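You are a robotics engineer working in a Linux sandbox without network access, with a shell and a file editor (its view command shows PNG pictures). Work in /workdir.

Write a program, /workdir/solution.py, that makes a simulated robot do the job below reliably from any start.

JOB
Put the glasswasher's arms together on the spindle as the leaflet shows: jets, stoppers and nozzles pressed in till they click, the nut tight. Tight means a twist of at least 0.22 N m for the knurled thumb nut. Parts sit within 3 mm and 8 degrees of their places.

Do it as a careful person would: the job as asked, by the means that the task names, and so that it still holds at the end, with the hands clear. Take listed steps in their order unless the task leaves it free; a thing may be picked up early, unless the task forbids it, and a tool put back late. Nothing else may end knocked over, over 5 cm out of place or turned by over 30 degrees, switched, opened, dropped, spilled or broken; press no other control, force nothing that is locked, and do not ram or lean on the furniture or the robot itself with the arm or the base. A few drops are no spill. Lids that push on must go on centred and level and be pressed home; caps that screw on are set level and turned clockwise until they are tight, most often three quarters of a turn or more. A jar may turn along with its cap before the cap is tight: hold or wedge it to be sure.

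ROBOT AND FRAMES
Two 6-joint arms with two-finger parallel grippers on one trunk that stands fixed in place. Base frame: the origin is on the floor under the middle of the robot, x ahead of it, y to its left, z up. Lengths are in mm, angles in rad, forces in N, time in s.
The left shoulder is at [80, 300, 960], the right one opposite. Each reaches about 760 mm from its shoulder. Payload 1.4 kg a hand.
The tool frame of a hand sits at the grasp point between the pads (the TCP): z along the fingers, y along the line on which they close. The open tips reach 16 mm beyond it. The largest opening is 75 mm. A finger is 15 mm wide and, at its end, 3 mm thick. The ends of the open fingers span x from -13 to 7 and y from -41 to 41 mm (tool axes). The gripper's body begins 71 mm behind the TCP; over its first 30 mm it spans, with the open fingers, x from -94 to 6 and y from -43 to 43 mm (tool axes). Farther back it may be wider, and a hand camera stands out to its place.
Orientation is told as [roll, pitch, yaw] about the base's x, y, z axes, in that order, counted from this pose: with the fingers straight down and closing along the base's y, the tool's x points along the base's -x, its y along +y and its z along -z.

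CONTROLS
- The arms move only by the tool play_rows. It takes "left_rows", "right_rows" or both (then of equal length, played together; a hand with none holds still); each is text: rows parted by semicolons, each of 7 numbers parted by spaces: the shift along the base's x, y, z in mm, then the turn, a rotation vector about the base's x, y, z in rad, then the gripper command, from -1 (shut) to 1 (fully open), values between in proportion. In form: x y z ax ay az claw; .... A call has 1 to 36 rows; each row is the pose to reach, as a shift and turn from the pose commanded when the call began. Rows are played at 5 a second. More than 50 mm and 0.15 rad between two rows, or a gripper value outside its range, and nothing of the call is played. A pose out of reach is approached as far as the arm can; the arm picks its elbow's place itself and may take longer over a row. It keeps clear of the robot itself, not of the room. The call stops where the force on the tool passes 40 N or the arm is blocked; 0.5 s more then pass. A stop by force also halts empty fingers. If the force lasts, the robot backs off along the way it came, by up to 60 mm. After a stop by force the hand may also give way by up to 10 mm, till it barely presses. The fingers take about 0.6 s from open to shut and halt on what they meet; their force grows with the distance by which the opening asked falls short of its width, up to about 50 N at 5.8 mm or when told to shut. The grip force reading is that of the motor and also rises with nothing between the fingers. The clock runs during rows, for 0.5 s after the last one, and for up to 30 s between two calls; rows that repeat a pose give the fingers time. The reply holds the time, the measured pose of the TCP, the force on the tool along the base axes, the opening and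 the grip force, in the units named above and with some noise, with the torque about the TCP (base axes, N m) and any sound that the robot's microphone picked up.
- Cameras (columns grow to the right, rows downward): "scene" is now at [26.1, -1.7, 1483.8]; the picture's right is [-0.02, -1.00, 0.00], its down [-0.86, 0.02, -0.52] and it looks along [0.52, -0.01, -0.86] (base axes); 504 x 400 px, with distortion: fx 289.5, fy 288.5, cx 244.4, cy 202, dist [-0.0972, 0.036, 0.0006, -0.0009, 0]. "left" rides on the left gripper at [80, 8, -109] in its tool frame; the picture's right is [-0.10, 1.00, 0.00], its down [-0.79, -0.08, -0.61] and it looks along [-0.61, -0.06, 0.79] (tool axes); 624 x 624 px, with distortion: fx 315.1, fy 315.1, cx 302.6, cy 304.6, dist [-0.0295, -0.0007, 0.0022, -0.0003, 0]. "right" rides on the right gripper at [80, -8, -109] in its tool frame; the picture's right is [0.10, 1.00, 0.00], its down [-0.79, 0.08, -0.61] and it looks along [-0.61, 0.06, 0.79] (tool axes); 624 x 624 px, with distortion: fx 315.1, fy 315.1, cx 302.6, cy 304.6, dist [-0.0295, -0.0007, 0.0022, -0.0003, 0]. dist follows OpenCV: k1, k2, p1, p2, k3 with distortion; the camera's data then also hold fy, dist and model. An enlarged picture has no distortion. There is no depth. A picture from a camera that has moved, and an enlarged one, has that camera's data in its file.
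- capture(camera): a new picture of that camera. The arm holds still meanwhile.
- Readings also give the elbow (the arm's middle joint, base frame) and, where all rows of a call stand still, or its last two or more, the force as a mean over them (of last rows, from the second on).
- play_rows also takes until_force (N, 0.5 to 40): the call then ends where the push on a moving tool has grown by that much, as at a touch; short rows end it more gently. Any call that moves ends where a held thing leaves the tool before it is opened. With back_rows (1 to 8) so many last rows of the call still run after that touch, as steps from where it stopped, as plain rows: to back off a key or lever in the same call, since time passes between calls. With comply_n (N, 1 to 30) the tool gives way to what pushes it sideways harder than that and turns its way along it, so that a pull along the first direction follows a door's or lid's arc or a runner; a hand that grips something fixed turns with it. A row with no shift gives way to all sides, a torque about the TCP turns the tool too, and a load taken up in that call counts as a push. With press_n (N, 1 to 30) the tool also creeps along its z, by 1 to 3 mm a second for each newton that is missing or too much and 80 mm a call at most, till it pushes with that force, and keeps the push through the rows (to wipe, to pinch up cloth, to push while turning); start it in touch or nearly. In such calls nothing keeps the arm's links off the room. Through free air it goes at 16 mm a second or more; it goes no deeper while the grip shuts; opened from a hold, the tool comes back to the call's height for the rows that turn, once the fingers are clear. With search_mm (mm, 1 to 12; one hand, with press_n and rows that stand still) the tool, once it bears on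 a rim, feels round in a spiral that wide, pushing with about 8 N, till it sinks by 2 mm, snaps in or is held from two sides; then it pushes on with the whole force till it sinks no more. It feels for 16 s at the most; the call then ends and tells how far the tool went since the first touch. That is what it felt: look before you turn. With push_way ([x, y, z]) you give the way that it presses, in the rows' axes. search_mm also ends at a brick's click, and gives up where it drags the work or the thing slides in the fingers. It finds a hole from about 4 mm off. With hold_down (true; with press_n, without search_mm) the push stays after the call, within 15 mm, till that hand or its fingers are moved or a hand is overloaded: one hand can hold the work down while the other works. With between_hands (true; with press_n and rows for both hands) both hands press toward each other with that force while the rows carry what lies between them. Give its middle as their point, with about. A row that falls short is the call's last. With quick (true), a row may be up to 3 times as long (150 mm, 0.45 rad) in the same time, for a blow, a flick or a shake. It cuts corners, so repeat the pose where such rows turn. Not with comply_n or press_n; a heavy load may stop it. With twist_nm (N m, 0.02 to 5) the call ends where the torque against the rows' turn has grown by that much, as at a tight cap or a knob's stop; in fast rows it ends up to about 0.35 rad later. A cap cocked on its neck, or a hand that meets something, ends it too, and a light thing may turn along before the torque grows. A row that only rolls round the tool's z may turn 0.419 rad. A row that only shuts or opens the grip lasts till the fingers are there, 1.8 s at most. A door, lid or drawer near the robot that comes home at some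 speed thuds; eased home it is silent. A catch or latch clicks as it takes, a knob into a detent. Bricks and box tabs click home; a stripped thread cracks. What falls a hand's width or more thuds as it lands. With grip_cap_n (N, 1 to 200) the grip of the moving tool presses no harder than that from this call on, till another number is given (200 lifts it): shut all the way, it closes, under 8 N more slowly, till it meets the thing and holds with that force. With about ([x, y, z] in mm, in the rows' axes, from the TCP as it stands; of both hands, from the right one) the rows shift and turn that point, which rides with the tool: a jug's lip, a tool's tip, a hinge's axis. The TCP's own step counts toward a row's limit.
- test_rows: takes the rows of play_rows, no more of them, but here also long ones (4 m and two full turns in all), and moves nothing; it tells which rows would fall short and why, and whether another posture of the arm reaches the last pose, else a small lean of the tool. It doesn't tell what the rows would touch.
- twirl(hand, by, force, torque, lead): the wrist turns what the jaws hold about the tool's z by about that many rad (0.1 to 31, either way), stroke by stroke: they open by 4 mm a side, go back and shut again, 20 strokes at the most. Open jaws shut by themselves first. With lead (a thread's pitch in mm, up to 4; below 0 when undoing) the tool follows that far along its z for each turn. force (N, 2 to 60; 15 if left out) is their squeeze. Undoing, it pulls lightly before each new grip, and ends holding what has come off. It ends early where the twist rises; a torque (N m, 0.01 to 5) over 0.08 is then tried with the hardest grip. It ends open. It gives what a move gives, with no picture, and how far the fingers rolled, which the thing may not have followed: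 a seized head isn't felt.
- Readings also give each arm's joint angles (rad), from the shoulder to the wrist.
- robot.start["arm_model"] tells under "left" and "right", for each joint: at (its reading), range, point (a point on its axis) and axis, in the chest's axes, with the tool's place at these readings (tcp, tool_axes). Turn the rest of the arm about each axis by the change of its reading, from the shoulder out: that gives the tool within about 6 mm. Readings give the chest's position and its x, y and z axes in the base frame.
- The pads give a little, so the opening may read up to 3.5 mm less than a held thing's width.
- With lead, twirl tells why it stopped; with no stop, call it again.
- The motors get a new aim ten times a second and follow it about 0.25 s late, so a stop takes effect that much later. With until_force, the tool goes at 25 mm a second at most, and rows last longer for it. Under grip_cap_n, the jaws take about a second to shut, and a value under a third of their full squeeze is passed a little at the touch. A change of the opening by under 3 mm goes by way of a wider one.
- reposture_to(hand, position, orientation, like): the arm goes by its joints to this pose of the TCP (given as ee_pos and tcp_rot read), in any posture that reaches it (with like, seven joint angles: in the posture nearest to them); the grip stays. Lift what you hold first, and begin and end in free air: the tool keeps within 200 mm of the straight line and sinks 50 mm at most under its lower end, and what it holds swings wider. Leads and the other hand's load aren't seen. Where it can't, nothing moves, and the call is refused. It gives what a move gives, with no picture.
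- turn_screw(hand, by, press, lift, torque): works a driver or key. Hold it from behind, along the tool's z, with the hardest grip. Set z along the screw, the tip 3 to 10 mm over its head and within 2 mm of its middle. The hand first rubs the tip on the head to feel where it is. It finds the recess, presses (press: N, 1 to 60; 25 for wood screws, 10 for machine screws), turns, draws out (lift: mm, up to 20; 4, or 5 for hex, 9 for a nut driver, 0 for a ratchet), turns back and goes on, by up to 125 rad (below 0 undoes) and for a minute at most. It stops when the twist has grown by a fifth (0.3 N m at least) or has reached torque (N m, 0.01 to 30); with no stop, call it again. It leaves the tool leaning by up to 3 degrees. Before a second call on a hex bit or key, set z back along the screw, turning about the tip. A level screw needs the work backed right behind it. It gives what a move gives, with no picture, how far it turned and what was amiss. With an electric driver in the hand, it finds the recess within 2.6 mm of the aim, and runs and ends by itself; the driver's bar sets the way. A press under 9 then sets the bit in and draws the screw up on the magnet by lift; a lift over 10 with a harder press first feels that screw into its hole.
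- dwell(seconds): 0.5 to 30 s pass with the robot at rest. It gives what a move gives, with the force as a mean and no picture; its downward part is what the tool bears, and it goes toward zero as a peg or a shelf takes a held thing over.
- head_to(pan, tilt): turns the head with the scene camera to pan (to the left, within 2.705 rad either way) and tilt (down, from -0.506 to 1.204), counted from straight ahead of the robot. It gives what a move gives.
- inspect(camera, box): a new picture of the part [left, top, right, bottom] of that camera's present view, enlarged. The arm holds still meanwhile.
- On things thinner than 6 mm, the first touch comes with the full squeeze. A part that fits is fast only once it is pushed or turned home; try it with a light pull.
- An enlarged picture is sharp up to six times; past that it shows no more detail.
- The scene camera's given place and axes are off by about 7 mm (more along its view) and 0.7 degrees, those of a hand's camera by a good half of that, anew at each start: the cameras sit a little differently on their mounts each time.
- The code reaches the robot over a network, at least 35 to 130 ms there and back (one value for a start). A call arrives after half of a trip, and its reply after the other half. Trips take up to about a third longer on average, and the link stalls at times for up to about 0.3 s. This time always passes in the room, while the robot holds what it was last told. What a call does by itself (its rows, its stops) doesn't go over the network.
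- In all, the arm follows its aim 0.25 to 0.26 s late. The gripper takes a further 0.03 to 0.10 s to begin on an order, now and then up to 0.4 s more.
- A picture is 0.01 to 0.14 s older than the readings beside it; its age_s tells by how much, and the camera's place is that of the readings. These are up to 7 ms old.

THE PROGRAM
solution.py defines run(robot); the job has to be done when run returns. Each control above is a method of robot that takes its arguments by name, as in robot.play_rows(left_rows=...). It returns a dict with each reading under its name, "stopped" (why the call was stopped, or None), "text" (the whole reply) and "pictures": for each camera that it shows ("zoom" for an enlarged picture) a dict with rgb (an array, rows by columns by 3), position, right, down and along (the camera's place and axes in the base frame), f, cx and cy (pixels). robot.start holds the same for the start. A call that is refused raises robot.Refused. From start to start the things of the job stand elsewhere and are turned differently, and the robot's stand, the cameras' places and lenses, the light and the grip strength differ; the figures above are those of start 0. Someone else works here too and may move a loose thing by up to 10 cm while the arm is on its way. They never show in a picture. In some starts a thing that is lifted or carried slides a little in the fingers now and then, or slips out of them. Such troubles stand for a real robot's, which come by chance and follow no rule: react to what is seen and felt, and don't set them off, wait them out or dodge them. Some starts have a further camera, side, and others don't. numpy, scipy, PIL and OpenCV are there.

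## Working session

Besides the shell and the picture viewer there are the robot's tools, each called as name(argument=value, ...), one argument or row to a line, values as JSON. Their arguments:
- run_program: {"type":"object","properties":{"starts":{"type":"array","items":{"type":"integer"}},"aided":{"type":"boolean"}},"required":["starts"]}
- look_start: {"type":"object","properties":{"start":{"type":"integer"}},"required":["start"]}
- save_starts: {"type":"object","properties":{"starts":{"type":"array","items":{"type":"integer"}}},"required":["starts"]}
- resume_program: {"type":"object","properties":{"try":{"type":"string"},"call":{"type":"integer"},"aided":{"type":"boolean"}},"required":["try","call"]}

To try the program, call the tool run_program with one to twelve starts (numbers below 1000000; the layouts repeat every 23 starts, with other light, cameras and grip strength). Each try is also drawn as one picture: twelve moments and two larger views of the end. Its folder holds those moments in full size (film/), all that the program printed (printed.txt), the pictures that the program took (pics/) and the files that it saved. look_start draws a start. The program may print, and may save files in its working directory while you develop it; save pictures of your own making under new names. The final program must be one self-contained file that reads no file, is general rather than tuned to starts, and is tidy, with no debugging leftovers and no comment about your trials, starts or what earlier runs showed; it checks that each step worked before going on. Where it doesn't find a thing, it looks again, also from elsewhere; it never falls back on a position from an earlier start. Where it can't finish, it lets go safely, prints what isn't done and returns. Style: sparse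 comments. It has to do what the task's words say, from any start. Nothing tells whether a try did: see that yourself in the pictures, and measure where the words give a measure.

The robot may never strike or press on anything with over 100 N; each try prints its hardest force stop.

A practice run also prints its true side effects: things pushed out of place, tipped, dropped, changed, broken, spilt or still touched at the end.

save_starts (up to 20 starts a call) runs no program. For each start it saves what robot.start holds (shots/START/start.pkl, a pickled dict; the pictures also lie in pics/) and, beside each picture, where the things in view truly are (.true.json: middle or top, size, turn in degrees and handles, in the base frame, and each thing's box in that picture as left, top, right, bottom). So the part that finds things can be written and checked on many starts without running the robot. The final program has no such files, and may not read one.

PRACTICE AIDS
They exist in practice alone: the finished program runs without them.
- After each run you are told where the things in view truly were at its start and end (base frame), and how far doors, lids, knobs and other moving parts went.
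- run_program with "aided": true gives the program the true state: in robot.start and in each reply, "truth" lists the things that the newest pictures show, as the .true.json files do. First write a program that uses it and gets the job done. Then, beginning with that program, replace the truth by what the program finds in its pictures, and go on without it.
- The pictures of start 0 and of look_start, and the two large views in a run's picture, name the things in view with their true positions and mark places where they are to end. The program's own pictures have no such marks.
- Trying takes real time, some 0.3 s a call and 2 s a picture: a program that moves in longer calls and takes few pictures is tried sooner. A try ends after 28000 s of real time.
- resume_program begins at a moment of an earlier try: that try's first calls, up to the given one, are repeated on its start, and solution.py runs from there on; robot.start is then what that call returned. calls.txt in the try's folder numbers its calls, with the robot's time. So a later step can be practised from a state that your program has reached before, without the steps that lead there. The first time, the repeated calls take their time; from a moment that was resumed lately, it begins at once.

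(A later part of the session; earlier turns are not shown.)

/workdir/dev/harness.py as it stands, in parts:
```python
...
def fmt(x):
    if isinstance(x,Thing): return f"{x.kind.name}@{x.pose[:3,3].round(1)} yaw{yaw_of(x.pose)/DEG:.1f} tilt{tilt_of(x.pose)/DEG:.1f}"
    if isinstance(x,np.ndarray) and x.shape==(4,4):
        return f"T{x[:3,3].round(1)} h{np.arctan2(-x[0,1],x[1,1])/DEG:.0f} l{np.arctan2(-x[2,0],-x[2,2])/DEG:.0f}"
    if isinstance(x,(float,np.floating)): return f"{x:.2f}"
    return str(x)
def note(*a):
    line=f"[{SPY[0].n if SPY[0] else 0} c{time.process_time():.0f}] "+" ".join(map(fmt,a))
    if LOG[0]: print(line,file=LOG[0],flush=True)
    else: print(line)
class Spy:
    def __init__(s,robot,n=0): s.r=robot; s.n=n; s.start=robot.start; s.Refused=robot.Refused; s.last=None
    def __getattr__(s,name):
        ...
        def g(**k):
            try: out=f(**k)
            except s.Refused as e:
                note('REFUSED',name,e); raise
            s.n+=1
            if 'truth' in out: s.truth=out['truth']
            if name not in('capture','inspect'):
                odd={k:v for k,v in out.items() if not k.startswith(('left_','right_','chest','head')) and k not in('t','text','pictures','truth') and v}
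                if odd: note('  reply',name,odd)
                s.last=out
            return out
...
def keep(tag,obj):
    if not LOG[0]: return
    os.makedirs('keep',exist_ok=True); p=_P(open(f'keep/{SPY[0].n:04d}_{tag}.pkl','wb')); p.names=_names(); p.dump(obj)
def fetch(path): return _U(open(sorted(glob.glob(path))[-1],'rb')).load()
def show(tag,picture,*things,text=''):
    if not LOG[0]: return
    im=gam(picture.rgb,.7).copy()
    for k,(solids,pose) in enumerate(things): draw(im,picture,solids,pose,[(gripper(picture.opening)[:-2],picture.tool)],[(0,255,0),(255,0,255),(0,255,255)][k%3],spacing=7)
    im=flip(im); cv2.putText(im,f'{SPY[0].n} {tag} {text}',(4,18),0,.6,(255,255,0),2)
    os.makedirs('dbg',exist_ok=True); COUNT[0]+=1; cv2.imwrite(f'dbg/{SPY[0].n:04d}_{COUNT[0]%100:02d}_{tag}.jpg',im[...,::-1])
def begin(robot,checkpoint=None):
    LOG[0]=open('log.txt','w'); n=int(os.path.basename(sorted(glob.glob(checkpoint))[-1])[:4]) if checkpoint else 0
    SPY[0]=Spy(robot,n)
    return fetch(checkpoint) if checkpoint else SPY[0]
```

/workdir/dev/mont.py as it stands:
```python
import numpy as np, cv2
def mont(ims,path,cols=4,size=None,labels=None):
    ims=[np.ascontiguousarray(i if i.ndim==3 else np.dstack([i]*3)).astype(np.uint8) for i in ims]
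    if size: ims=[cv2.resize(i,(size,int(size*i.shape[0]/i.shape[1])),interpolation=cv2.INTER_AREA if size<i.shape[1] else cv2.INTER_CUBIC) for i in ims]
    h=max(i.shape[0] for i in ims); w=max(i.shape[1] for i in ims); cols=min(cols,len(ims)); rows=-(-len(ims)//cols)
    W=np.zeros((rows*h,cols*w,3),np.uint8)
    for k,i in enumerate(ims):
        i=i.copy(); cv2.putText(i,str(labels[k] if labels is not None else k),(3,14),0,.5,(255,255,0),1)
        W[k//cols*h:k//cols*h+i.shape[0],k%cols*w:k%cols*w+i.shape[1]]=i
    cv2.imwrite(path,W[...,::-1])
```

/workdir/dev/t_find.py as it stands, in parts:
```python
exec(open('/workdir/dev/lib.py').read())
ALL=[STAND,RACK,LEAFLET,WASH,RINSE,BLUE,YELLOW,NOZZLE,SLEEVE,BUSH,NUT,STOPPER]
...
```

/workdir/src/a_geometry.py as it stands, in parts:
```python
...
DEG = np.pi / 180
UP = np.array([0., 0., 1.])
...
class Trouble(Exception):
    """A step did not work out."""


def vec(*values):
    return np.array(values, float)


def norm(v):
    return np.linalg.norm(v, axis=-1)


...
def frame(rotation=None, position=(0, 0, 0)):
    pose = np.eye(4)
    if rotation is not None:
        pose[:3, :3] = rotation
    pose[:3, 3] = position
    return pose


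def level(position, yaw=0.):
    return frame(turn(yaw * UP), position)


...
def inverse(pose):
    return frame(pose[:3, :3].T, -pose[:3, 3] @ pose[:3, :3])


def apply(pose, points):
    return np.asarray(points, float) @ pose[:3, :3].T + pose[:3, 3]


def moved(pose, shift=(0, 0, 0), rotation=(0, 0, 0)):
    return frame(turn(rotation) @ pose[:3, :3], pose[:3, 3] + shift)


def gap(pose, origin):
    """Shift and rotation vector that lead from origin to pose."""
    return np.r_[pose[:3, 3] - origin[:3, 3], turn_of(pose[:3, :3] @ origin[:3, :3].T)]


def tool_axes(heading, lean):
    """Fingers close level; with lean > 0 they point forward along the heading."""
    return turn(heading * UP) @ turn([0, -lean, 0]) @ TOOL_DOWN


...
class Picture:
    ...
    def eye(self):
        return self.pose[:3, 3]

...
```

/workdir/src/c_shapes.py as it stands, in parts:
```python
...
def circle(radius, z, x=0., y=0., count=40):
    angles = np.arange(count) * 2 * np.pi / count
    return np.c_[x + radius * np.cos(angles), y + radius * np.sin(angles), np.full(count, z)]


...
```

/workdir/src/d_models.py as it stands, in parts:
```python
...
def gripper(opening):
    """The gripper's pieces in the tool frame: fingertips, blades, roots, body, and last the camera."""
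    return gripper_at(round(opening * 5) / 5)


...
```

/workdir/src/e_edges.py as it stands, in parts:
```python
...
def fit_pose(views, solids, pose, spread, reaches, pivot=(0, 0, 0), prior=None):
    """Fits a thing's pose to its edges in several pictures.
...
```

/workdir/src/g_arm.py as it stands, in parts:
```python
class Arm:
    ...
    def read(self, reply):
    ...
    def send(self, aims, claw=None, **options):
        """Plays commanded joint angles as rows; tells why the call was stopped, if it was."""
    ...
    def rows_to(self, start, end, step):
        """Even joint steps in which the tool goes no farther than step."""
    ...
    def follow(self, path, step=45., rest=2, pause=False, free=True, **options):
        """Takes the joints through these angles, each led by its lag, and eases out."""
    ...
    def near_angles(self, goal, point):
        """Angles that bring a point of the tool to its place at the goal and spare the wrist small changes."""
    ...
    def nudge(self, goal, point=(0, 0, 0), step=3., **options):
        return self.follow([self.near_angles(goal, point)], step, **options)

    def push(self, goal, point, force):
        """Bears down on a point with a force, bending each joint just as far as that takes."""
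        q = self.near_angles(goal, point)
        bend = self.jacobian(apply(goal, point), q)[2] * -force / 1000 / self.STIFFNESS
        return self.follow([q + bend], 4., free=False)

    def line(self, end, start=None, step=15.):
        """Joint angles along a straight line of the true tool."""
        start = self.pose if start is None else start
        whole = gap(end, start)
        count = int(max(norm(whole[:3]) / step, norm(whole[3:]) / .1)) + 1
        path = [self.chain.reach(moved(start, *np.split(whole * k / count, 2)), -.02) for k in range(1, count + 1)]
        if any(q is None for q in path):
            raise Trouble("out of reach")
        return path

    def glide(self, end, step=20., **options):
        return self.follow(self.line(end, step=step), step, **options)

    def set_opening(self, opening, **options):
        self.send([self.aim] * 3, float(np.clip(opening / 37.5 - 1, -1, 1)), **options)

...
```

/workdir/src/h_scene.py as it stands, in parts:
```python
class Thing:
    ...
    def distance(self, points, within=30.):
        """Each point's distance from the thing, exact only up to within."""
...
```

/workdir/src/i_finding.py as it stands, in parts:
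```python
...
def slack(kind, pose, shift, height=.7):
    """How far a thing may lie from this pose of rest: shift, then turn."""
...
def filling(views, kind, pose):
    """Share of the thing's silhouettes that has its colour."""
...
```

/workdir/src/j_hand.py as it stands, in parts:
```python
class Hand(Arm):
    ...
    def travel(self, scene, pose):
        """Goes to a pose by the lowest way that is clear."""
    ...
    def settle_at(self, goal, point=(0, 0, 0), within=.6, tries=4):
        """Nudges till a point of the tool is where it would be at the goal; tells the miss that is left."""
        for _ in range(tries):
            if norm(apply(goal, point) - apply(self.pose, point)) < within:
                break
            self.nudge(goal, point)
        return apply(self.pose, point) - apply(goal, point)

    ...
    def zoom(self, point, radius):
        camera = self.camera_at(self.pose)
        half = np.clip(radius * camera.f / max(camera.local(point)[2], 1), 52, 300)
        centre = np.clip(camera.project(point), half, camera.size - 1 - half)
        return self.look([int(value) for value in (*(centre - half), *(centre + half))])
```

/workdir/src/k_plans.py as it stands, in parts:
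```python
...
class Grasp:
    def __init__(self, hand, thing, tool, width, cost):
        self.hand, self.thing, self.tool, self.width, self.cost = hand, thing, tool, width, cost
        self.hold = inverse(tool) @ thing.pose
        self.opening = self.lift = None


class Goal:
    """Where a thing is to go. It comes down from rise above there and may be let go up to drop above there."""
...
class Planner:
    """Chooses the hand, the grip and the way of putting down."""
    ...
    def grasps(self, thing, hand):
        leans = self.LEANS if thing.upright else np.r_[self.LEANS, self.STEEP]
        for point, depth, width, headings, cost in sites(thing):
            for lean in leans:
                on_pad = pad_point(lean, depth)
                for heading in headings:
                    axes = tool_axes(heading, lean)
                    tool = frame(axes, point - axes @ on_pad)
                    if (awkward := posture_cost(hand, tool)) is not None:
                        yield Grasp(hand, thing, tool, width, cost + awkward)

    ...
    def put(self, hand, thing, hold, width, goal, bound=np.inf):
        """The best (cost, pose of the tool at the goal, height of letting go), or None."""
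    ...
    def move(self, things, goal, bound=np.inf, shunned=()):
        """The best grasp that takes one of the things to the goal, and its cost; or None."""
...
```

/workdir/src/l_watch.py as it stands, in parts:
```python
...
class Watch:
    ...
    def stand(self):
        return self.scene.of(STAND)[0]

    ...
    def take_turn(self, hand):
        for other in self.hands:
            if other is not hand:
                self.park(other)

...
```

```bash
cd /workdir; sed -i "s/and k not in('t','text','pictures','truth') and v}/and k not in('t','text','pictures','truth') and v and 'joints allow' not in k}/" dev/harness.py
cat > src/m_handling.py <<'E'


class Handling(Watch):
    """Picks things up, puts them down and presses them in."""

    def sight(self, picture, thing, radius):
        """A picture, with all that may hide the thing in it."""
        ray = np.linspace(picture.eye, thing.middle, 60)
        near = [other for other in self.scene.things
                if other is not thing and other.distance(ray, radius + 6).min() < radius + 5]
        return picture, [(gripper(picture.opening)[:-2], picture.tool)] + [(o.kind.solids, o.pose) for o in near]

    def measure(self, hand, thing, point):
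        """Looks closely at a loose thing; tells whether it is still about where it was."""
        kind = thing.kind
        picture = hand.zoom(point, kind.radius + 14 if kind.round else 70)
        views = [self.sight(picture, thing, kind.radius + 10)]
        pose, share, _ = fit_pose(views, kind.solids, thing.pose, slack(kind, thing.pose, 1.5), (4, 2, 1, .6), kind.centre)
        there = share > .3 and (not kind.round or filling(views, kind, pose) > .4)
        note("measure", thing, share, gap(pose, thing.pose)[:3], gap(pose, thing.pose)[3:] / DEG, there)  #dev
        show("measure", picture, (kind.solids, pose), text=f"{share:.2f}")  #dev
        if there:
            thing.pose = pose
        return there

    def measure_hold(self, hand, picture):
        """Finds how the held thing sits in the fingers."""
        thing, tool = hand.held, picture.tool
        kind, thing.pose = thing.kind, tool @ hand.hold
        pinch = apply(inverse(hand.hold), hand.pinch)
        spread = np.kron(np.eye(2), tool[:3, :3]) * vec(1, .4, 1, .02, .08, .02)
        views = [self.sight(picture, thing, kind.radius + 10)]
        pose, share, _ = fit_pose(views, kind.solids, thing.pose, spread @ spread.T, (4, 2, 1, .6), pinch)
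        change = gap(inverse(tool) @ pose, hand.hold)
        note("hold", kind.name, share, change[:3], change[3:] / DEG)  #dev
        show("hold", picture, (kind.solids, pose), text=f"{share:.2f}")  #dev
        if share > .3:
            thing.pose, hand.hold = pose, inverse(tool) @ pose
        return share

    def approach(self, hand, tool, point, way, shares, within):
        """Comes to a pose in stages along a way; each stage corrects the one before."""
        for share in shares:
            hand.nudge(moved(tool, share * way), point, 8.)
            note("  stage", share, apply(hand.pose, point) - apply(moved(tool, share * way), point))  #dev
        return hand.settle_at(moved(tool, shares[-1] * way), point, within)

    def pick(self, grasp):
        hand, thing = grasp.hand, grasp.thing
        note("pick", hand.side, thing, grasp.tool, "open", grasp.opening, "lift", grasp.lift)  #dev
        self.take_turn(hand)
        hand.set_opening(grasp.opening)
        hand.travel(self.scene, moved(grasp.tool, grasp.lift))
        before, hand.pinch = thing.pose, grasp.pinch
        site = apply(grasp.tool, grasp.pinch)
        if not self.measure(hand, thing, site):
            raise Missing(thing)
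        shift = apply(thing.pose @ inverse(before), site) - site
        tool = moved(grasp.tool, shift)
        miss = self.approach(hand, tool, grasp.pinch, grasp.lift, (.6, .25, 0), 1.)
        note("  at grasp", miss, gap(hand.pose, tool)[3:] / DEG)  #dev
        self.measure(hand, thing, site)
        hand.set_opening(0)
        note("  closed", hand.opening, hand.reply[hand.side + "_finger_force"], "width", grasp.width)  #dev
        if not grasp.width - 5 < hand.opening < grasp.width + 2:
            hand.set_opening(grasp.opening)
            hand.glide(moved(tool, grasp.lift))
            raise Missing(thing)
        hand.held, hand.width, hand.hold = thing, grasp.width, inverse(hand.pose) @ thing.pose
        if thing.kind.round:
            hand.hold[1, 3] -= apply(hand.hold, [0, 0, np.mean(thing.kind.waist)])[1]
        hand.follow(hand.line(moved(hand.pose, 4 * UP)) + hand.line(moved(tool, grasp.lift), moved(tool, 4 * UP)), 12.)
        self.measure_hold(hand, hand.zoom(apply(hand.pose, hand.pinch), thing.kind.radius + 14 if thing.kind.round else 70))

    def let_go(self, hand, rise):
        thing = hand.held
        thing.pose = hand.pose @ hand.hold
        hand.set_opening(hand.width + 7)
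        hand.held = None
        hand.glide(moved(hand.pose, rise * UP), 12.)
E
python - <<'E'
p='/workdir/src/k_plans.py'; s=open(p).read()
s=s.replace("""    def __init__(self, hand, thing, tool, width, cost):
        self.hand, self.thing, self.tool, self.width, self.cost = hand, thing, tool, width, cost
""","""    def __init__(self, hand, thing, tool, pinch, width, cost):
        self.hand, self.thing, self.tool, self.pinch, self.width, self.cost = hand, thing, tool, pinch, width, cost
""").replace("Grasp(hand, thing, tool, width, cost + awkward)","Grasp(hand, thing, tool, on_pad, width, cost + awkward)")
open(p,'w').write(s)
p='/workdir/src/a_geometry.py'; s=open(p).read()
s=s.replace('''    """A step did not work out."""
''','''    """A step did not work out."""


class Missing(Trouble):
    """A thing is not where it was thought to be."""
''')
open(p,'w').write(s)
E
cat > /tmp/t1.py <<'E'
exec(open('/workdir/dev/lib.py').read())
for st in range(6):
    w=fetch(f'/workdir/runs/020_start{st}/keep/*watch.pkl'); S=w.stand.pose
    pl=Planner(w.hands,w.scene); print('==',st,fmt(w.stand))
    for kind,h in ((BUSH,19.5),(WASH,31.5),(SLEEVE,53.5),(RINSE,83.5),(BUSH,101.5),(NUT,126)):
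        yaws={WASH:(90,-90),RINSE:(0,180)}.get(kind,(0,))
        g=Goal([S@level([0,0,h],y*DEG) for y in yaws],SPINDLE_TOP+12-h,30 if kind is not NUT else 0,kind.round)
        t=time.process_time(); r=pl.move(w.scene.of(kind),g)
        if r:
            gr,c=r; p=pl.put(gr.hand,gr.thing,gr.hold,gr.width,g)
            print(kind.name,gr.hand.side,fmt(gr.tool),'cost',round(c,2),'->',fmt(p[1]),'drop',round(p[2]),'cpu',round(time.process_time()-t,1))
        else: print(kind.name,None,round(time.process_time()-t,1))
E
python /tmp/t1.py
```

```text
== 0 stand@[543.8 -45.1 739.9] yaw0.3 tilt0.1
bush left T[503.  271.7 758.7] h-0 l38 cost 2.9 -> T[538.1 -41.9 778. ] h-30 l38 drop 19 cpu 2.0
wash arm right T[455.4 146.3 760.1] h8 l38 cost 2.39 -> T[544.1 -87.2 791.1] h90 l38 drop 0 cpu 0.9
sleeve left T[431.3 443.6 770.5] h15 l38 cost 1.22 -> T[537.7 -41.7 823.8] h-30 l38 drop 0 cpu 0.3
rinse arm left T[609.1 302.  773.4] h30 l22 cost 4.48 -> T[480.5 -42.5 857.8] h-47 l22 drop 0 cpu 0.7
bush left T[503.  271.7 758.7] h-0 l38 cost 1.22 -> T[538.3 -42.  860. ] h-30 l38 drop 0 cpu 0.4
nut right T[ 630.5 -153.7  763.9] h15 l30 cost 0.75 -> T[538.7 -48.4 889.5] h30 l30 drop 0 cpu 0.2
== 1 stand@[546.   47.4 739.7] yaw0.1 tilt0.0
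bush left T[546.8 437.2 759.1] h15 l30 cost 2.38 -> T[540.6  50.4 778.4] h-30 l30 drop 28 cpu 3.5
wash arm left T[488.8 260.9 760.2] h-19 l30 cost 1.79 -> T[545.8  88.7 791.6] h-90 l30 drop 0 cpu 0.4
sleeve left T[434.2 442.5 771.2] h15 l22 cost 0.41 -> T[542.2  49.6 824.4] h-30 l22 drop 0 cpu 0.3
rinse arm left T[464.5 369.  760.4] h-1 l22 cost 1.0 -> T[511.5  47.2 843.8] h0 l22 drop 0 cpu 0.2
bush left T[548.4 437.7 759.4] h15 l22 cost 0.41 -> T[542.2  49.6 860.6] h-30 l22 drop 0 cpu 0.3
nut left T[385.8  49.2 764. ] h-30 l30 cost 0.77 -> T[540.7  50.5 889.3] h-30 l30 drop 0 cpu 0.3
== 2 stand@[545.2 -55.7 740.1] yaw-0.3 tilt0.1
bush right T[345.5 100.9 759.2] h60 l30 cost 2.39 -> T[539.8 -58.8 778.7] h30 l30 drop 28 cpu 5.3
wash arm left T[450.7 437.3 757.3] h-0 l45 cost 3.51 -> T[545.6  17.2 790.7] h-90 l45 drop 0 cpu 0.4
sleeve left T[675.5  79.6 769.8] h-15 l45 cost 1.72 -> T[539.  -52.3 823.2] h-30 l45 drop 0 cpu 0.2
rinse arm left T[481.5 225.6 759.8] h-44 l38 cost 1.94 -> T[508.1 -55.6 843.4] h-0 l38 drop 0 cpu 0.4
bush right T[346.4 102.4 759.5] h60 l22 cost 0.41 -> T[541.2 -58.  861. ] h30 l22 drop 0 cpu 0.4
nut right T[392.7  25.7 764.3] h45 l30 cost 0.77 -> T[539.7 -58.9 889.6] h30 l30 drop 0 cpu 0.3
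== 3 stand@[588.7   4.4 740.9] yaw0.2 tilt0.6
bush left T[479.6 181.7 757.8] h-15 l45 cost 2.51 -> T[585.5  10.4 778.4] h-60 l44 drop 19 cpu 2.3
wash arm left T[491.6 251.4 776.7] h30 l38 cost 5.44 -> T[586.2  59.7 809. ] h-61 l38 drop 0 cpu 0.4
sleeve left T[399.2 369.1 770.3] h15 l38 cost 1.2 -> T[583.3   7.7 824.9] h-30 l37 drop 0 cpu 0.3
rinse arm left T[542.2 337.4 759.2] h6 l38 cost 1.78 -> T[552.8   4.2 844.6] h0 l37 drop 0 cpu 0.4
bush left T[480.1 181.5 758.5] h-15 l38 cost 1.2 -> T[584.3   7.6 861.1] h-30 l37 drop 0 cpu 0.3
nut right T[414.5 131.5 763.7] h45 l38 cost 1.2 -> T[584.1   0.7 890. ] h30 l37 drop 0 cpu 0.3
== 4 stand@[538.9 -48.  739.9] yaw-0.2 tilt0.1
bush right T[353.5  83.3 759.4] h60 l30 cost 2.4 -> T[533.6 -51.1 778.6] h30 l30 drop 28 cpu 4.9
wash arm left T[508.3 191.5 759.7] h-2 l45 cost 2.61 -> T[539.   -5.9 790.4] h-90 l45 drop 0 cpu 0.3
sleeve right T[341.2 -23.  771.1] h45 l22 cost 0.41 -> T[535.  -50.2 824.6] h30 l22 drop 0 cpu 0.3
rinse arm left T[679.9 318.7 772. ] h15 l38 cost 5.26 -> T[475.2 -42.6 856.9] h-58 l38 drop 0 cpu 0.3
bush right T[354.4  84.8 759.6] h60 l22 cost 0.41 -> T[535.  -50.1 860.8] h30 l22 drop 0 cpu 0.2
nut right T[ 373.  -277.7  764.4] h-0 l22 cost 0.41 -> T[535.  -50.1 889.7] h30 l22 drop 0 cpu 0.1
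== 5 stand@[ 492.9 -202.2  739.8] yaw-0.1 tilt0.0
bush right T[371.  222.3 758.7] h60 l38 cost 2.9 -> T[ 486.5 -203.9  777.9] h15 l38 drop 19 cpu 3.1
wash arm right T[547.4  28.2 760. ] h14 l30 cost 2.09 -> T[ 492.7 -243.5  791.7] h90 l30 drop 0 cpu 0.2
sleeve None 0.1
rinse arm right T[402.5 141.7 759.7] h-1 l30 cost 1.53 -> T[ 456.6 -202.1  843.7] h-0 l30 drop 0 cpu 0.3
bush right T[371.  222.3 758.7] h60 l38 cost 1.22 -> T[ 486.5 -203.8  859.9] h15 l38 drop 0 cpu 0.4
nut right T[ 635.9 -310.6  764. ] h-0 l30 cost 0.76 -> T[ 486.9 -203.7  889.4] h15 l30 drop 0 cpu 0.2
```

```bash
cd /workdir; cat >> src/m_handling.py <<'E'

    def carry(self, hand, goal):
        """Brings the held thing over its goal; tells the pose it is to have there and how high it is let go."""
        plan = Planner(self.hands, self.scene).put(hand, hand.held, hand.hold, hand.width, goal)
        if plan is None:
            raise Trouble("no way to put it down")
        _, tool, drop = plan
        note("carry", tool, "drop", drop)  #dev
        hand.travel(self.scene, moved(tool, goal.rise * UP))
        return tool @ hand.hold, drop

    def lower(self, hand, pose, height, step=4., **options):
        """Takes the held thing to a height over a pose; tells where its foot then is from that pose."""
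        tool, foot = moved(pose @ inverse(hand.hold), height * UP), hand.hold[:3, 3]
        path = hand.line(tool)[:-1] + [hand.near_angles(tool, foot)]
        if hand.follow(path, step, **options):
            raise Trouble("stopped")
        off = apply(hand.pose, foot) - pose[:3, 3]
        note("  lower", height, off, gap(hand.pose @ hand.hold, pose)[3:] / DEG, "F", hand.force)  #dev
        return off

    def aim(self, hand, pose, host, solids, point):
        """Looks at the held thing and its goal together; tells the goal's pose as this camera sees it."""
        thing = hand.held
        thing.pose = hand.pose @ hand.hold
        ends = [point, apply(thing.pose, [0, 0, thing.kind.height])]
        picture = hand.zoom(np.mean(ends, 0), norm(ends[0] - ends[1]) / 2 + 12 if thing.kind.round else 70)
        self.measure_hold(hand, picture)
        _, hiding = self.sight(picture, host, 200)
        seen, share, _ = fit_pose([(picture, hiding)], solids, host.pose, vec(1, 1, .7, .002, .002, .004),
                                  (3, 2, 1, .6), apply(inverse(host.pose), point))
        shift = apply(seen @ inverse(host.pose), point) - point
        note("aim", share, shift)  #dev
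        show("aim", picture, (solids, seen), (thing.kind.solids, thing.pose), text=f"{share:.2f}")  #dev
        return moved(pose, shift) if share > .3 else pose

    def thread_on(self, hand, goal):
        """Lowers a ring or an arm's hub down the spindle."""
        pose, drop = self.carry(hand, goal)
        top = apply(self.stand.pose, SPINDLE_TOP * UP)
        pose = self.aim(hand, pose, self.stand, STAND.solids[3:5], top)
        mouth = top[2] - pose[2, 3]
        for height in (mouth + 7, mouth + 3.5):
            self.lower(hand, pose, height)
        if self.lower(hand, pose, mouth - 7, free=False)[2] > mouth - 3:
            raise Trouble("not on the spindle")
        if mouth - 7 > drop + 20:
            self.lower(hand, pose, drop + 12, 8., free=False)
        off = self.lower(hand, pose, drop - 2, free=False)
        thing = hand.held
        self.let_go(hand, goal.rise - drop)
        thing.pose, thing.fitted = pose, True
        return off[2] - drop

    def plug_in(self, hand, goal, host):
        pose, _ = self.carry(hand, goal)
        thing = hand.held
        stem = thing.kind.stem
        pose = self.aim(hand, pose, host, host.kind.solids, pose[:3, 3] + stem * UP)
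        for height in (stem + 9, stem + 4):
            self.lower(hand, pose, height)
        pose = self.aim(hand, pose, host, host.kind.solids, apply(host.pose @ inverse(host.pose), goal.poses[0][:3, 3]) + stem * UP)
        self.lower(hand, pose, stem + 2)
        self.lower(hand, pose, -2, free=False)
        for force in (6, 12, 18, 24, 30):
            hand.push(pose @ inverse(hand.hold), hand.hold[:3, 3], force)
            note("  push", force, (hand.pose @ hand.hold)[:3, 3] - pose[:3, 3], hand.force)  #dev
            if "click" in hand.reply["text"]:
                note(hand.reply["text"][-300:])  #dev
                break
        hand.relax()
        note("  relaxed", (hand.pose @ hand.hold)[:3, 3] - pose[:3, 3], hand.force)  #dev
        self.let_go(hand, goal.rise)
        thing.pose, thing.fitted = pose, True
        self.measure(hand, thing, thing.middle)
E
python - <<'E'
p='/workdir/src/g_arm.py'; s=open(p).read()
s=s.replace('''    def line(self, end''','''    def relax(self):
        """Takes the command back to where the joints are, so that the tool presses no more."""
        self.send(self.rows_to(self.aim, self.q, 12.) + [self.q] * 2)

    def line(self, end''')
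open(p,'w').write(s)
E
cat > solution.py <<'E'
exec(open('/workdir/dev/lib.py').read())
def run(robot):
    w=begin(robot,'/workdir/runs/020_start0/keep/*watch.pkl'); w.__class__=Handling
    S=w.stand.pose
    try:
        for kind,h in ((BUSH,19.5),(WASH,31.5)):
            yaws={WASH:(90,-90),RINSE:(0,180)}.get(kind,(0,))
            g=Goal([S@level([0,0,h],y*DEG) for y in yaws],SPINDLE_TOP+12-h,30 if kind is BUSH else 0,kind.round)
            gr,c=Planner(w.hands,w.scene).move([t for t in w.scene.of(kind) if not t.fitted],g)
            w.pick(gr); note('left',w.thread_on(gr.hand,g)); keep('step',w)
        host=w.scene.of(WASH)[0]; w.measure(gr.hand,host,host.middle)
        for x,z in WASH.sockets[:2]:
            g=Goal([host.pose@level([x,0,z-BLUE.stem])],25,0,True)
            gr,c=Planner(w.hands,w.scene).move([t for t in w.scene.of(BLUE) if not t.fitted],g)
            w.pick(gr); w.plug_in(gr.hand,g,host); keep('step',w)
    except Exception: note(traceback.format_exc())
E
```

```text
(no output)
```

resume_program(
  try="020_start0",
  call=56,
)

```text
start 0: the program ran to its end; ended at 141 s after 15 calls; force stops 0; side effects: arm bush1 is still touched; arm bush1 does not stay where it was left; picture: runs/021_start0/film.png
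truly, at the start (base frame, mm): plastic wash arm middle [500.0, 148.0, 753.0], turned 8.0 degrees; spacer sleeve middle [442.0, 440.0, 755.0], turned -74.0 degrees; steel rinse arm middle [630.0, 358.0, 751.0], turned 77.0 degrees; bearing bush middle [511.0, 372.0, 746.0], turned -94.0 degrees; bearing bush middle [513.0, 267.0, 746.0], turned 79.0 degrees; knurled thumb nut middle [637.0, -158.0, 749.0], turned -1.0 degrees; yellow wash jet middle [621.0, -502.0, 751.0], turned -176.0 degrees; blue wash jet middle [364.0, -14.0, 751.0], turned -28.0 degrees; blue wash jet middle [359.0, -335.0, 751.0], turned 13.0 degrees; blue wash jet middle [500.0, -256.0, 751.0], turned -88.0 degrees; blue wash jet middle [386.0, -474.0, 751.0], turned 69.0 degrees; yellow wash jet middle [639.0, -398.0, 751.0], turned -26.0 degrees; end stopper middle [456.0, -219.0, 749.0], turned 151.0 degrees; end stopper middle [482.0, -534.0, 749.0], turned 93.0 degrees; red rinse nozzle middle [381.0, -75.0, 751.0], turned -131.0 degrees; red rinse nozzle middle [340.0, -251.0, 751.0], turned -149.0 degrees
truly, at the end (base frame, mm): plastic wash arm middle [500.0, 148.0, 753.0], turned 8.0 degrees; spacer sleeve middle [442.0, 440.0, 755.0], turned -74.0 degrees; steel rinse arm middle [630.0, 358.0, 751.0], turned 77.0 degrees; bearing bush middle [511.0, 372.0, 746.0], turned -94.0 degrees; bearing bush middle [546.0, -51.0, 875.0], turned 48.0 degrees; knurled thumb nut middle [637.0, -158.0, 749.0], turned -1.0 degrees; yellow wash jet middle [621.0, -502.0, 751.0], turned -176.0 degrees; blue wash jet middle [364.0, -14.0, 751.0], turned -28.0 degrees; blue wash jet middle [359.0, -335.0, 751.0], turned 13.0 degrees; blue wash jet middle [500.0, -256.0, 751.0], turned -88.0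 degrees; blue wash jet middle [386.0, -474.0, 751.0], turned 69.0 degrees; yellow wash jet middle [639.0, -398.0, 751.0], turned -26.0 degrees; end stopper middle [456.0, -219.0, 749.0], turned 151.0 degrees; end stopper middle [482.0, -534.0, 749.0], turned 93.0 degrees; red rinse nozzle middle [381.0, -75.0, 751.0], turned -131.0 degrees; red rinse nozzle middle [340.0, -251.0, 751.0], turned -149.0 degrees
```

```bash
cd /workdir; cat > dev/dbg.py <<'E'
import sys,glob,cv2
sys.path.insert(0,'/workdir/dev')
from mont import mont
run=sys.argv[1]; lo=int(sys.argv[2]) if len(sys.argv)>2 else 0; hi=int(sys.argv[3]) if len(sys.argv)>3 else 9999; pat=sys.argv[4] if len(sys.argv)>4 else ''
size=int(sys.argv[5]) if len(sys.argv)>5 else 400
fs=[f for f in sorted(glob.glob(f'/workdir/runs/{run}*/dbg/*{pat}*.jpg')) if lo<=int(f.split('/')[-1][:4])<=hi][:24]
mont([cv2.imread(f)[...,::-1] for f in fs],'/tmp/m.png',cols=1600//size,size=size,labels=['']*len(fs))
E
cut -c1-170 runs/021_start0/log.txt; python dev/dbg.py 021
```

```text
[56 c3] pick left bush@[509.6 271.7 740.1] yaw0.0 tilt0.0 T[503.  271.7 758.7] h-0 l38 open 46.00 lift [ 0.  0. 40.]
[59 c3] measure bush@[509.6 271.7 740.1] yaw0.0 tilt0.0 0.89 [-1.39  1.   -0.74] [0.03 0.36 0.  ] True
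[60 c3]   stage 0.60 [-0.91  0.9  -0.44]
[61 c3]   stage 0.25 [0.04 1.16 0.1 ]
[62 c3]   stage 0 [-0.65  0.59 -0.46]
[62 c3]   at grasp [-0.65  0.59 -0.46] [0.35 0.04 0.15]
[63 c3] measure bush@[508.2 272.7 739.3] yaw0.0 tilt0.4 0.73 [ 0.92 -0.4   0.06] [-0.08  0.26 -0.  ] True
[64 c3]   closed 30.30 49.80 width 32.00
[66 c3] hold bush 0.85 [0.57 0.19 0.  ] [-0.06 -0.44 -0.01]
[66 c4] carry T[536.9 -41.5 777.7] h-30 l38 drop 18.85
[68 c5] hold bush 0.48 [-0.41  0.21 -0.31] [ 0.22  0.14 -0.23]
[68 c5] aim 0.91 [-0.67 -0.86 -0.5 ]
[69 c5]   lower 118.00 [ -1.45   0.05 112.32] [-0.08  0.78 -0.26] F [ 4.49 -3.56  0.16]
[70 c5]   lower 114.50 [ -0.78   1.67 110.6 ] [0.17 0.42 0.04] F [ 3.99 -2.95 -0.08]
[71 c5]   lower 104.00 [  1.75   0.14 109.3 ] [-0.16 -0.32  0.18] F [0.39 0.23 1.07]
[71 c5] Traceback (most recent call last):
  File "solution.py", line 10, in run
    w.pick(gr); note('left',w.thread_on(gr.hand,g)); keep('step',w)
                            ~~~~~~~~~~~^^^^^^^^^^^
  File "/workdir/src/m_handling.py", line 126, in thread_on
    raise Trouble("not on the spindle")
<run_path>.Trouble: not on the spindle
```

View /tmp/m.png

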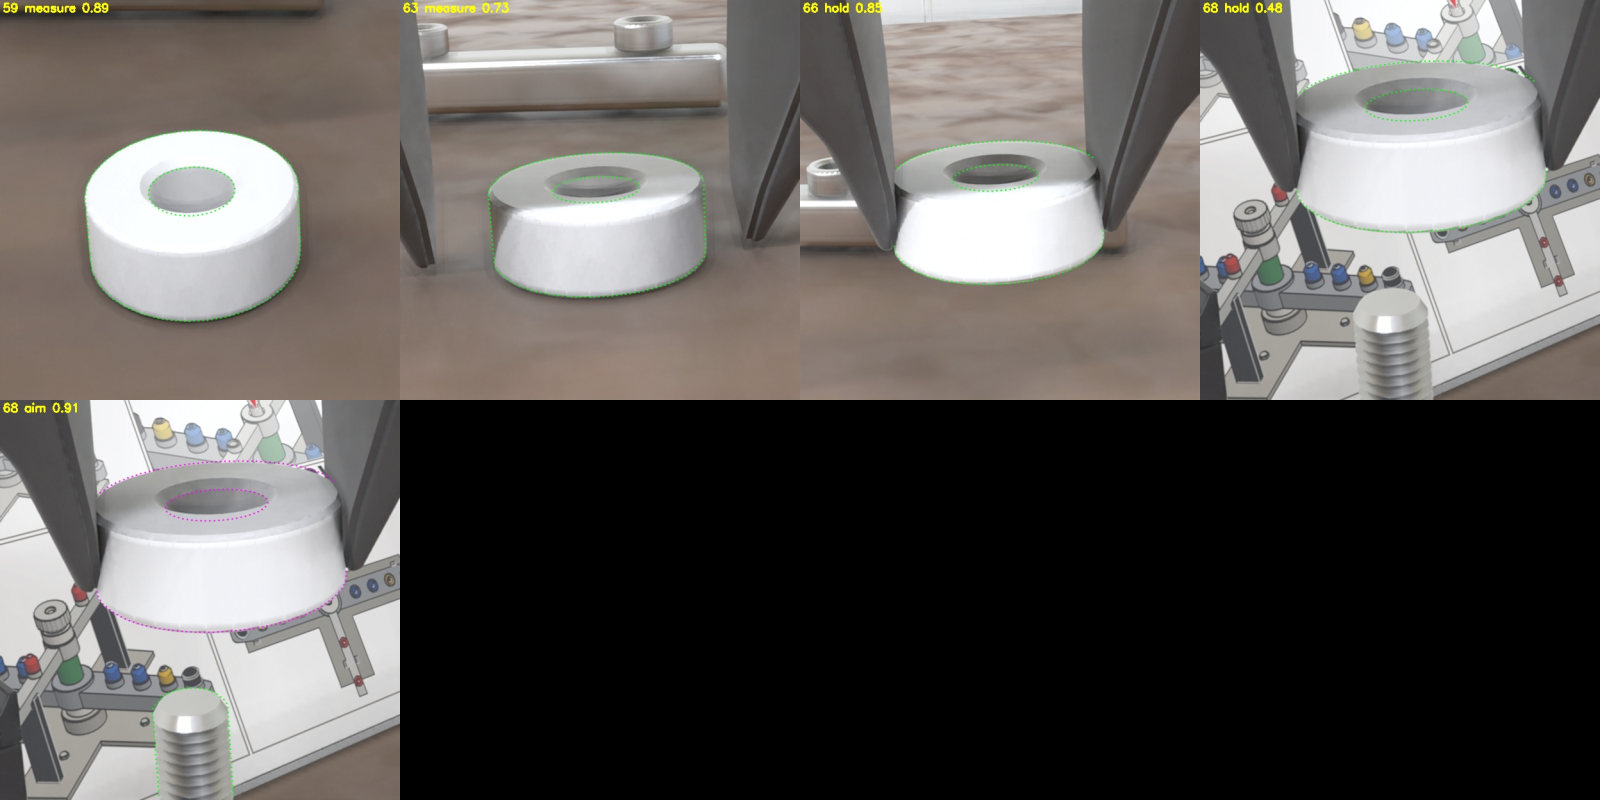

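```bash
cd /workdir; cat > solution.py <<'E'
exec(open('/workdir/dev/lib.py').read())
def run(robot):
    w=begin(robot,'/workdir/runs/020_start0/keep/*watch.pkl'); h=w.hands[1]
    h.travel(w.scene,frame(tool_axes(-10*DEG,35*DEG),[570,190,880])); q0=h.q.copy(); D=[]
    rng=np.random.default_rng(0); note('ahead',h.ahead*1000,'behind',h.behind*1000)
    for k in range(240):
        mode=k%4
        size=np.exp(rng.uniform(np.log(.002),np.log(.04),6)); way=np.where(rng.random(6)<.5+np.clip((q0-h.q)/.12,-.5,.5),1,-1)
        q,aim=h.q.copy(),h.aim.copy(); end=q+way*(size+Arm.BAND)
        if mode==0: rows=h.rows_to(aim,end,45.)+[end]*2
        elif mode==1: rows=h.rows_to(aim,q+way*Arm.BAND,45.)+[q+way*(Arm.BAND+size*s) for s in (.25,.5,.75,.9,.97,1,1,1)]
        elif mode==2: rows=h.rows_to(aim,end+way*.008,45.)+[end]*2
        else: rows=h.rows_to(aim,q+way*Arm.BAND*.6,45.)+[q+way*Arm.BAND*.6]+[end]*3
        h.send(rows); D.append((mode,q,aim,end,way,size,h.q.copy()))
    pickle.dump(D,open('D.pkl','wb'))
E
```

```text
(no output)
```

resume_program(
  try="020_start0",
  call=56,
)

```text
start 0: the program ran to its end; ended at 501 s after 241 calls; force stops 0; side effects: none; picture: runs/022_start0/film.png
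truly, at the start (base frame, mm): plastic wash arm middle [500.0, 148.0, 753.0], turned 8.0 degrees; spacer sleeve middle [442.0, 440.0, 755.0], turned -74.0 degrees; steel rinse arm middle [630.0, 358.0, 751.0], turned 77.0 degrees; bearing bush middle [511.0, 372.0, 746.0], turned -94.0 degrees; bearing bush middle [513.0, 267.0, 746.0], turned 79.0 degrees; knurled thumb nut middle [637.0, -158.0, 749.0], turned -1.0 degrees; yellow wash jet middle [621.0, -502.0, 751.0], turned -176.0 degrees; blue wash jet middle [364.0, -14.0, 751.0], turned -28.0 degrees; blue wash jet middle [359.0, -335.0, 751.0], turned 13.0 degrees; blue wash jet middle [500.0, -256.0, 751.0], turned -88.0 degrees; blue wash jet middle [386.0, -474.0, 751.0], turned 69.0 degrees; yellow wash jet middle [639.0, -398.0, 751.0], turned -26.0 degrees; end stopper middle [456.0, -219.0, 749.0], turned 151.0 degrees; end stopper middle [482.0, -534.0, 749.0], turned 93.0 degrees; red rinse nozzle middle [381.0, -75.0, 751.0], turned -131.0 degrees; red rinse nozzle middle [340.0, -251.0, 751.0], turned -149.0 degrees
truly, at the end (base frame, mm): plastic wash arm middle [500.0, 148.0, 753.0], turned 8.0 degrees; spacer sleeve middle [442.0, 440.0, 755.0], turned -74.0 degrees; steel rinse arm middle [630.0, 358.0, 751.0], turned 77.0 degrees; bearing bush middle [511.0, 372.0, 746.0], turned -94.0 degrees; bearing bush middle [513.0, 267.0, 746.0], turned 79.0 degrees; knurled thumb nut middle [637.0, -158.0, 749.0], turned -1.0 degrees; yellow wash jet middle [621.0, -502.0, 751.0], turned -176.0 degrees; blue wash jet middle [364.0, -14.0, 751.0], turned -28.0 degrees; blue wash jet middle [359.0, -335.0, 751.0], turned 13.0 degrees; blue wash jet middle [500.0, -256.0, 751.0], turned -88.0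 degrees; blue wash jet middle [386.0, -474.0, 751.0], turned 69.0 degrees; yellow wash jet middle [639.0, -398.0, 751.0], turned -26.0 degrees; end stopper middle [456.0, -219.0, 749.0], turned 151.0 degrees; end stopper middle [482.0, -534.0, 749.0], turned 93.0 degrees; red rinse nozzle middle [381.0, -75.0, 751.0], turned -131.0 degrees; red rinse nozzle middle [340.0, -251.0, 751.0], turned -149.0 degrees
```

```bash
cd /workdir; cat runs/022_start0/log.txt | cut -c1-150| head -5; python - <<'E'
import pickle,numpy as np,cv2
D=pickle.load(open('runs/022_start0/D.pkl','rb'))
B=np.array([5,20,16,15,12,10])
W=np.full((4*250,6*266,3),255,np.uint8)
for mode,q,aim,end,way,size,q1 in D:
    for j in range(6):
        lag=(end[j]-q1[j])*way[j]*1000; x=size[j]*1000
        cv2.circle(W,(int(j*266+10+x*6),int(mode*250+240-lag*6)),3,(255,0,0) if way[j]>0 else (0,0,255),-1)
for m in range(4):
    for j in range(6):
        for l in (0,10,20,30): cv2.line(W,(j*266+10,m*250+240-l*6),(j*266+250,m*250+240-l*6),(180,180,180))
        for l in (0,10,20,30): cv2.line(W,(j*266+10+l*6,m*250+240),(j*266+10+l*6,m*250+20),(180,180,180))
        cv2.putText(W,f'mode{m} j{j+1}',(j*266+12,m*250+16),0,.5,0)
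cv2.imwrite('/tmp/m.png',W)
E
```

```text
[57 c1] ahead [ 7.19 19.27 12.15  5.7   7.47  9.63] behind [ -7.15 -23.2  -14.68 -11.35 -11.44 -14.14]
```

View /tmp/m.png

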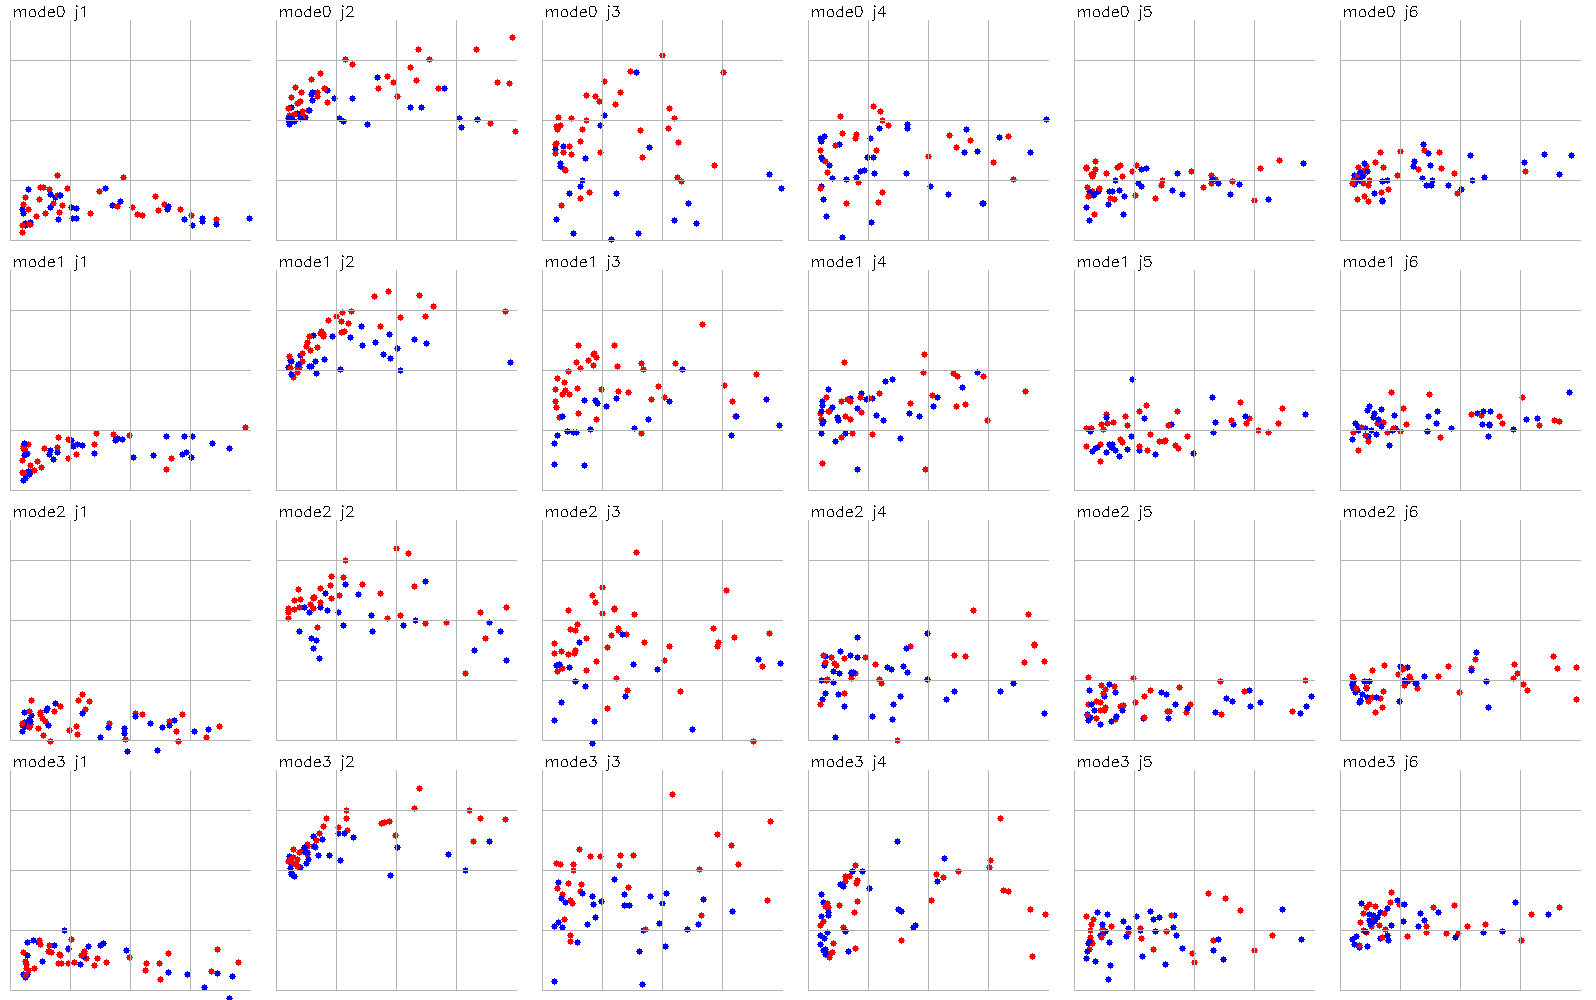

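```bash
cd /workdir; cat > solution.py <<'E'
exec(open('/workdir/dev/lib.py').read())
def run(robot):
    w=begin(robot,'/workdir/runs/020_start0/keep/*watch.pkl'); h=w.hands[1]
    h.travel(w.scene,frame(tool_axes(-10*DEG,35*DEG),[570,190,880])); q0=h.q.copy(); D=[]
    rng=np.random.default_rng(1); t0=time.time(); B=vec(6,22,15,12,9,10)/1000
    for k in range(320):
        mode=k%2+2*(k>=160); sel=np.array([1,0,0,1,0,0] if k%4<2 else [0,0,1,0,1,0])>0
        size=rng.uniform(.001,.014,6); way=np.where(rng.random(6)<.5+np.clip((q0-h.q)/.06,-.5,.5),1,-1)
        q,aim=h.q.copy(),h.aim.copy(); end=np.where(sel,q+way*(size+B),aim); mid=np.where(sel,q+way*B*.8,aim)
        if mode==0: rows=[aim+(mid-aim)*s for s in (.4,.8,1)]+[mid+(end-mid)*s for s in (.2,.4,.6,.75,.9,1,1,1)]
        elif mode==1: rows=[aim+(mid-aim)*s for s in (.4,.8,1)]+[mid+(end-mid)*s for s in (1,1,1)]
        elif mode==2: rows=[aim+(mid-aim)*s for s in (.4,.8,1)]+[end+sel*way*.006*s for s in (0,1,-1,.8,-.8,.5,-.5,0,0)]
        else: rows=[aim+(mid-aim)*s for s in (.4,.8,1)]+[end+sel*way*.008,np.where(sel,q+way*size,aim)]+[np.where(sel,q+way*size,aim)]*2
        h.send(rows); D.append((mode,q,aim,end,way,size,h.q.copy(),sel))
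    pickle.dump(D,open('D.pkl','wb')); note(time.time()-t0)
E
```

```text
(no output)
```

resume_program(
  try="020_start0",
  call=56,
)

```text
start 0: the program ran to its end; ended at 879 s after 321 calls; force stops 0; side effects: none; picture: runs/023_start0/film.png
truly, at the start (base frame, mm): plastic wash arm middle [500.0, 148.0, 753.0], turned 8.0 degrees; spacer sleeve middle [442.0, 440.0, 755.0], turned -74.0 degrees; steel rinse arm middle [630.0, 358.0, 751.0], turned 77.0 degrees; bearing bush middle [511.0, 372.0, 746.0], turned -94.0 degrees; bearing bush middle [513.0, 267.0, 746.0], turned 79.0 degrees; knurled thumb nut middle [637.0, -158.0, 749.0], turned -1.0 degrees; yellow wash jet middle [621.0, -502.0, 751.0], turned -176.0 degrees; blue wash jet middle [364.0, -14.0, 751.0], turned -28.0 degrees; blue wash jet middle [359.0, -335.0, 751.0], turned 13.0 degrees; blue wash jet middle [500.0, -256.0, 751.0], turned -88.0 degrees; blue wash jet middle [386.0, -474.0, 751.0], turned 69.0 degrees; yellow wash jet middle [639.0, -398.0, 751.0], turned -26.0 degrees; end stopper middle [456.0, -219.0, 749.0], turned 151.0 degrees; end stopper middle [482.0, -534.0, 749.0], turned 93.0 degrees; red rinse nozzle middle [381.0, -75.0, 751.0], turned -131.0 degrees; red rinse nozzle middle [340.0, -251.0, 751.0], turned -149.0 degrees
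truly, at the end (base frame, mm): plastic wash arm middle [500.0, 148.0, 753.0], turned 8.0 degrees; spacer sleeve middle [442.0, 440.0, 755.0], turned -74.0 degrees; steel rinse arm middle [630.0, 358.0, 751.0], turned 77.0 degrees; bearing bush middle [511.0, 372.0, 746.0], turned -94.0 degrees; bearing bush middle [513.0, 267.0, 746.0], turned 79.0 degrees; knurled thumb nut middle [637.0, -158.0, 749.0], turned -1.0 degrees; yellow wash jet middle [621.0, -502.0, 751.0], turned -176.0 degrees; blue wash jet middle [364.0, -14.0, 751.0], turned -28.0 degrees; blue wash jet middle [359.0, -335.0, 751.0], turned 13.0 degrees; blue wash jet middle [500.0, -256.0, 751.0], turned -88.0 degrees; blue wash jet middle [386.0, -474.0, 751.0], turned 69.0 degrees; yellow wash jet middle [639.0, -398.0, 751.0], turned -26.0 degrees; end stopper middle [456.0, -219.0, 749.0], turned 151.0 degrees; end stopper middle [482.0, -534.0, 749.0], turned 93.0 degrees; red rinse nozzle middle [381.0, -75.0, 751.0], turned -131.0 degrees; red rinse nozzle middle [340.0, -251.0, 751.0], turned -149.0 degrees
```

```bash
cd /workdir; cat runs/023_start0/log.txt | cut -c1-150| head -5; python - <<'E'
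import pickle,numpy as np,cv2
D=pickle.load(open('runs/023_start0/D.pkl','rb'))
W=np.full((4*220,4*250,3),255,np.uint8); J=[0,2,3,4]; still=[]
for mode,q,aim,end,way,size,q1,sel in D:
    still.append(np.where(sel,np.nan,q1-q)*1000)
    for i,j in enumerate(J):
        if not sel[j]: continue
        mv=(q1[j]-q[j])*way[j]*1000; x=size[j]*1000
        cv2.circle(W,(int(i*250+10+x*14),int(mode*220+200-mv*9)),3,(255,0,0) if way[j]>0 else (0,0,255),-1)
for m in range(4):
    for i,j in enumerate(J):
        for l in (0,5,10,15,20): cv2.line(W,(i*250+10,m*220+200-l*9),(i*250+220,m*220+200-l*9),(180,180,180))
        cv2.line(W,(i*250+10,m*220+200),(i*250+10+15*14,m*220+200-15*9),(0,180,0))
        cv2.putText(W,f'mode{m} j{j+1}',(i*250+12,m*220+16),0,.5,0)
cv2.imwrite('/tmp/m.png',W); print(np.nanstd(still,0).round(2))
E
```

```text
[377 c5] 1062.31
[1.17 0.92 3.54 4.63 2.32 0.99]
```

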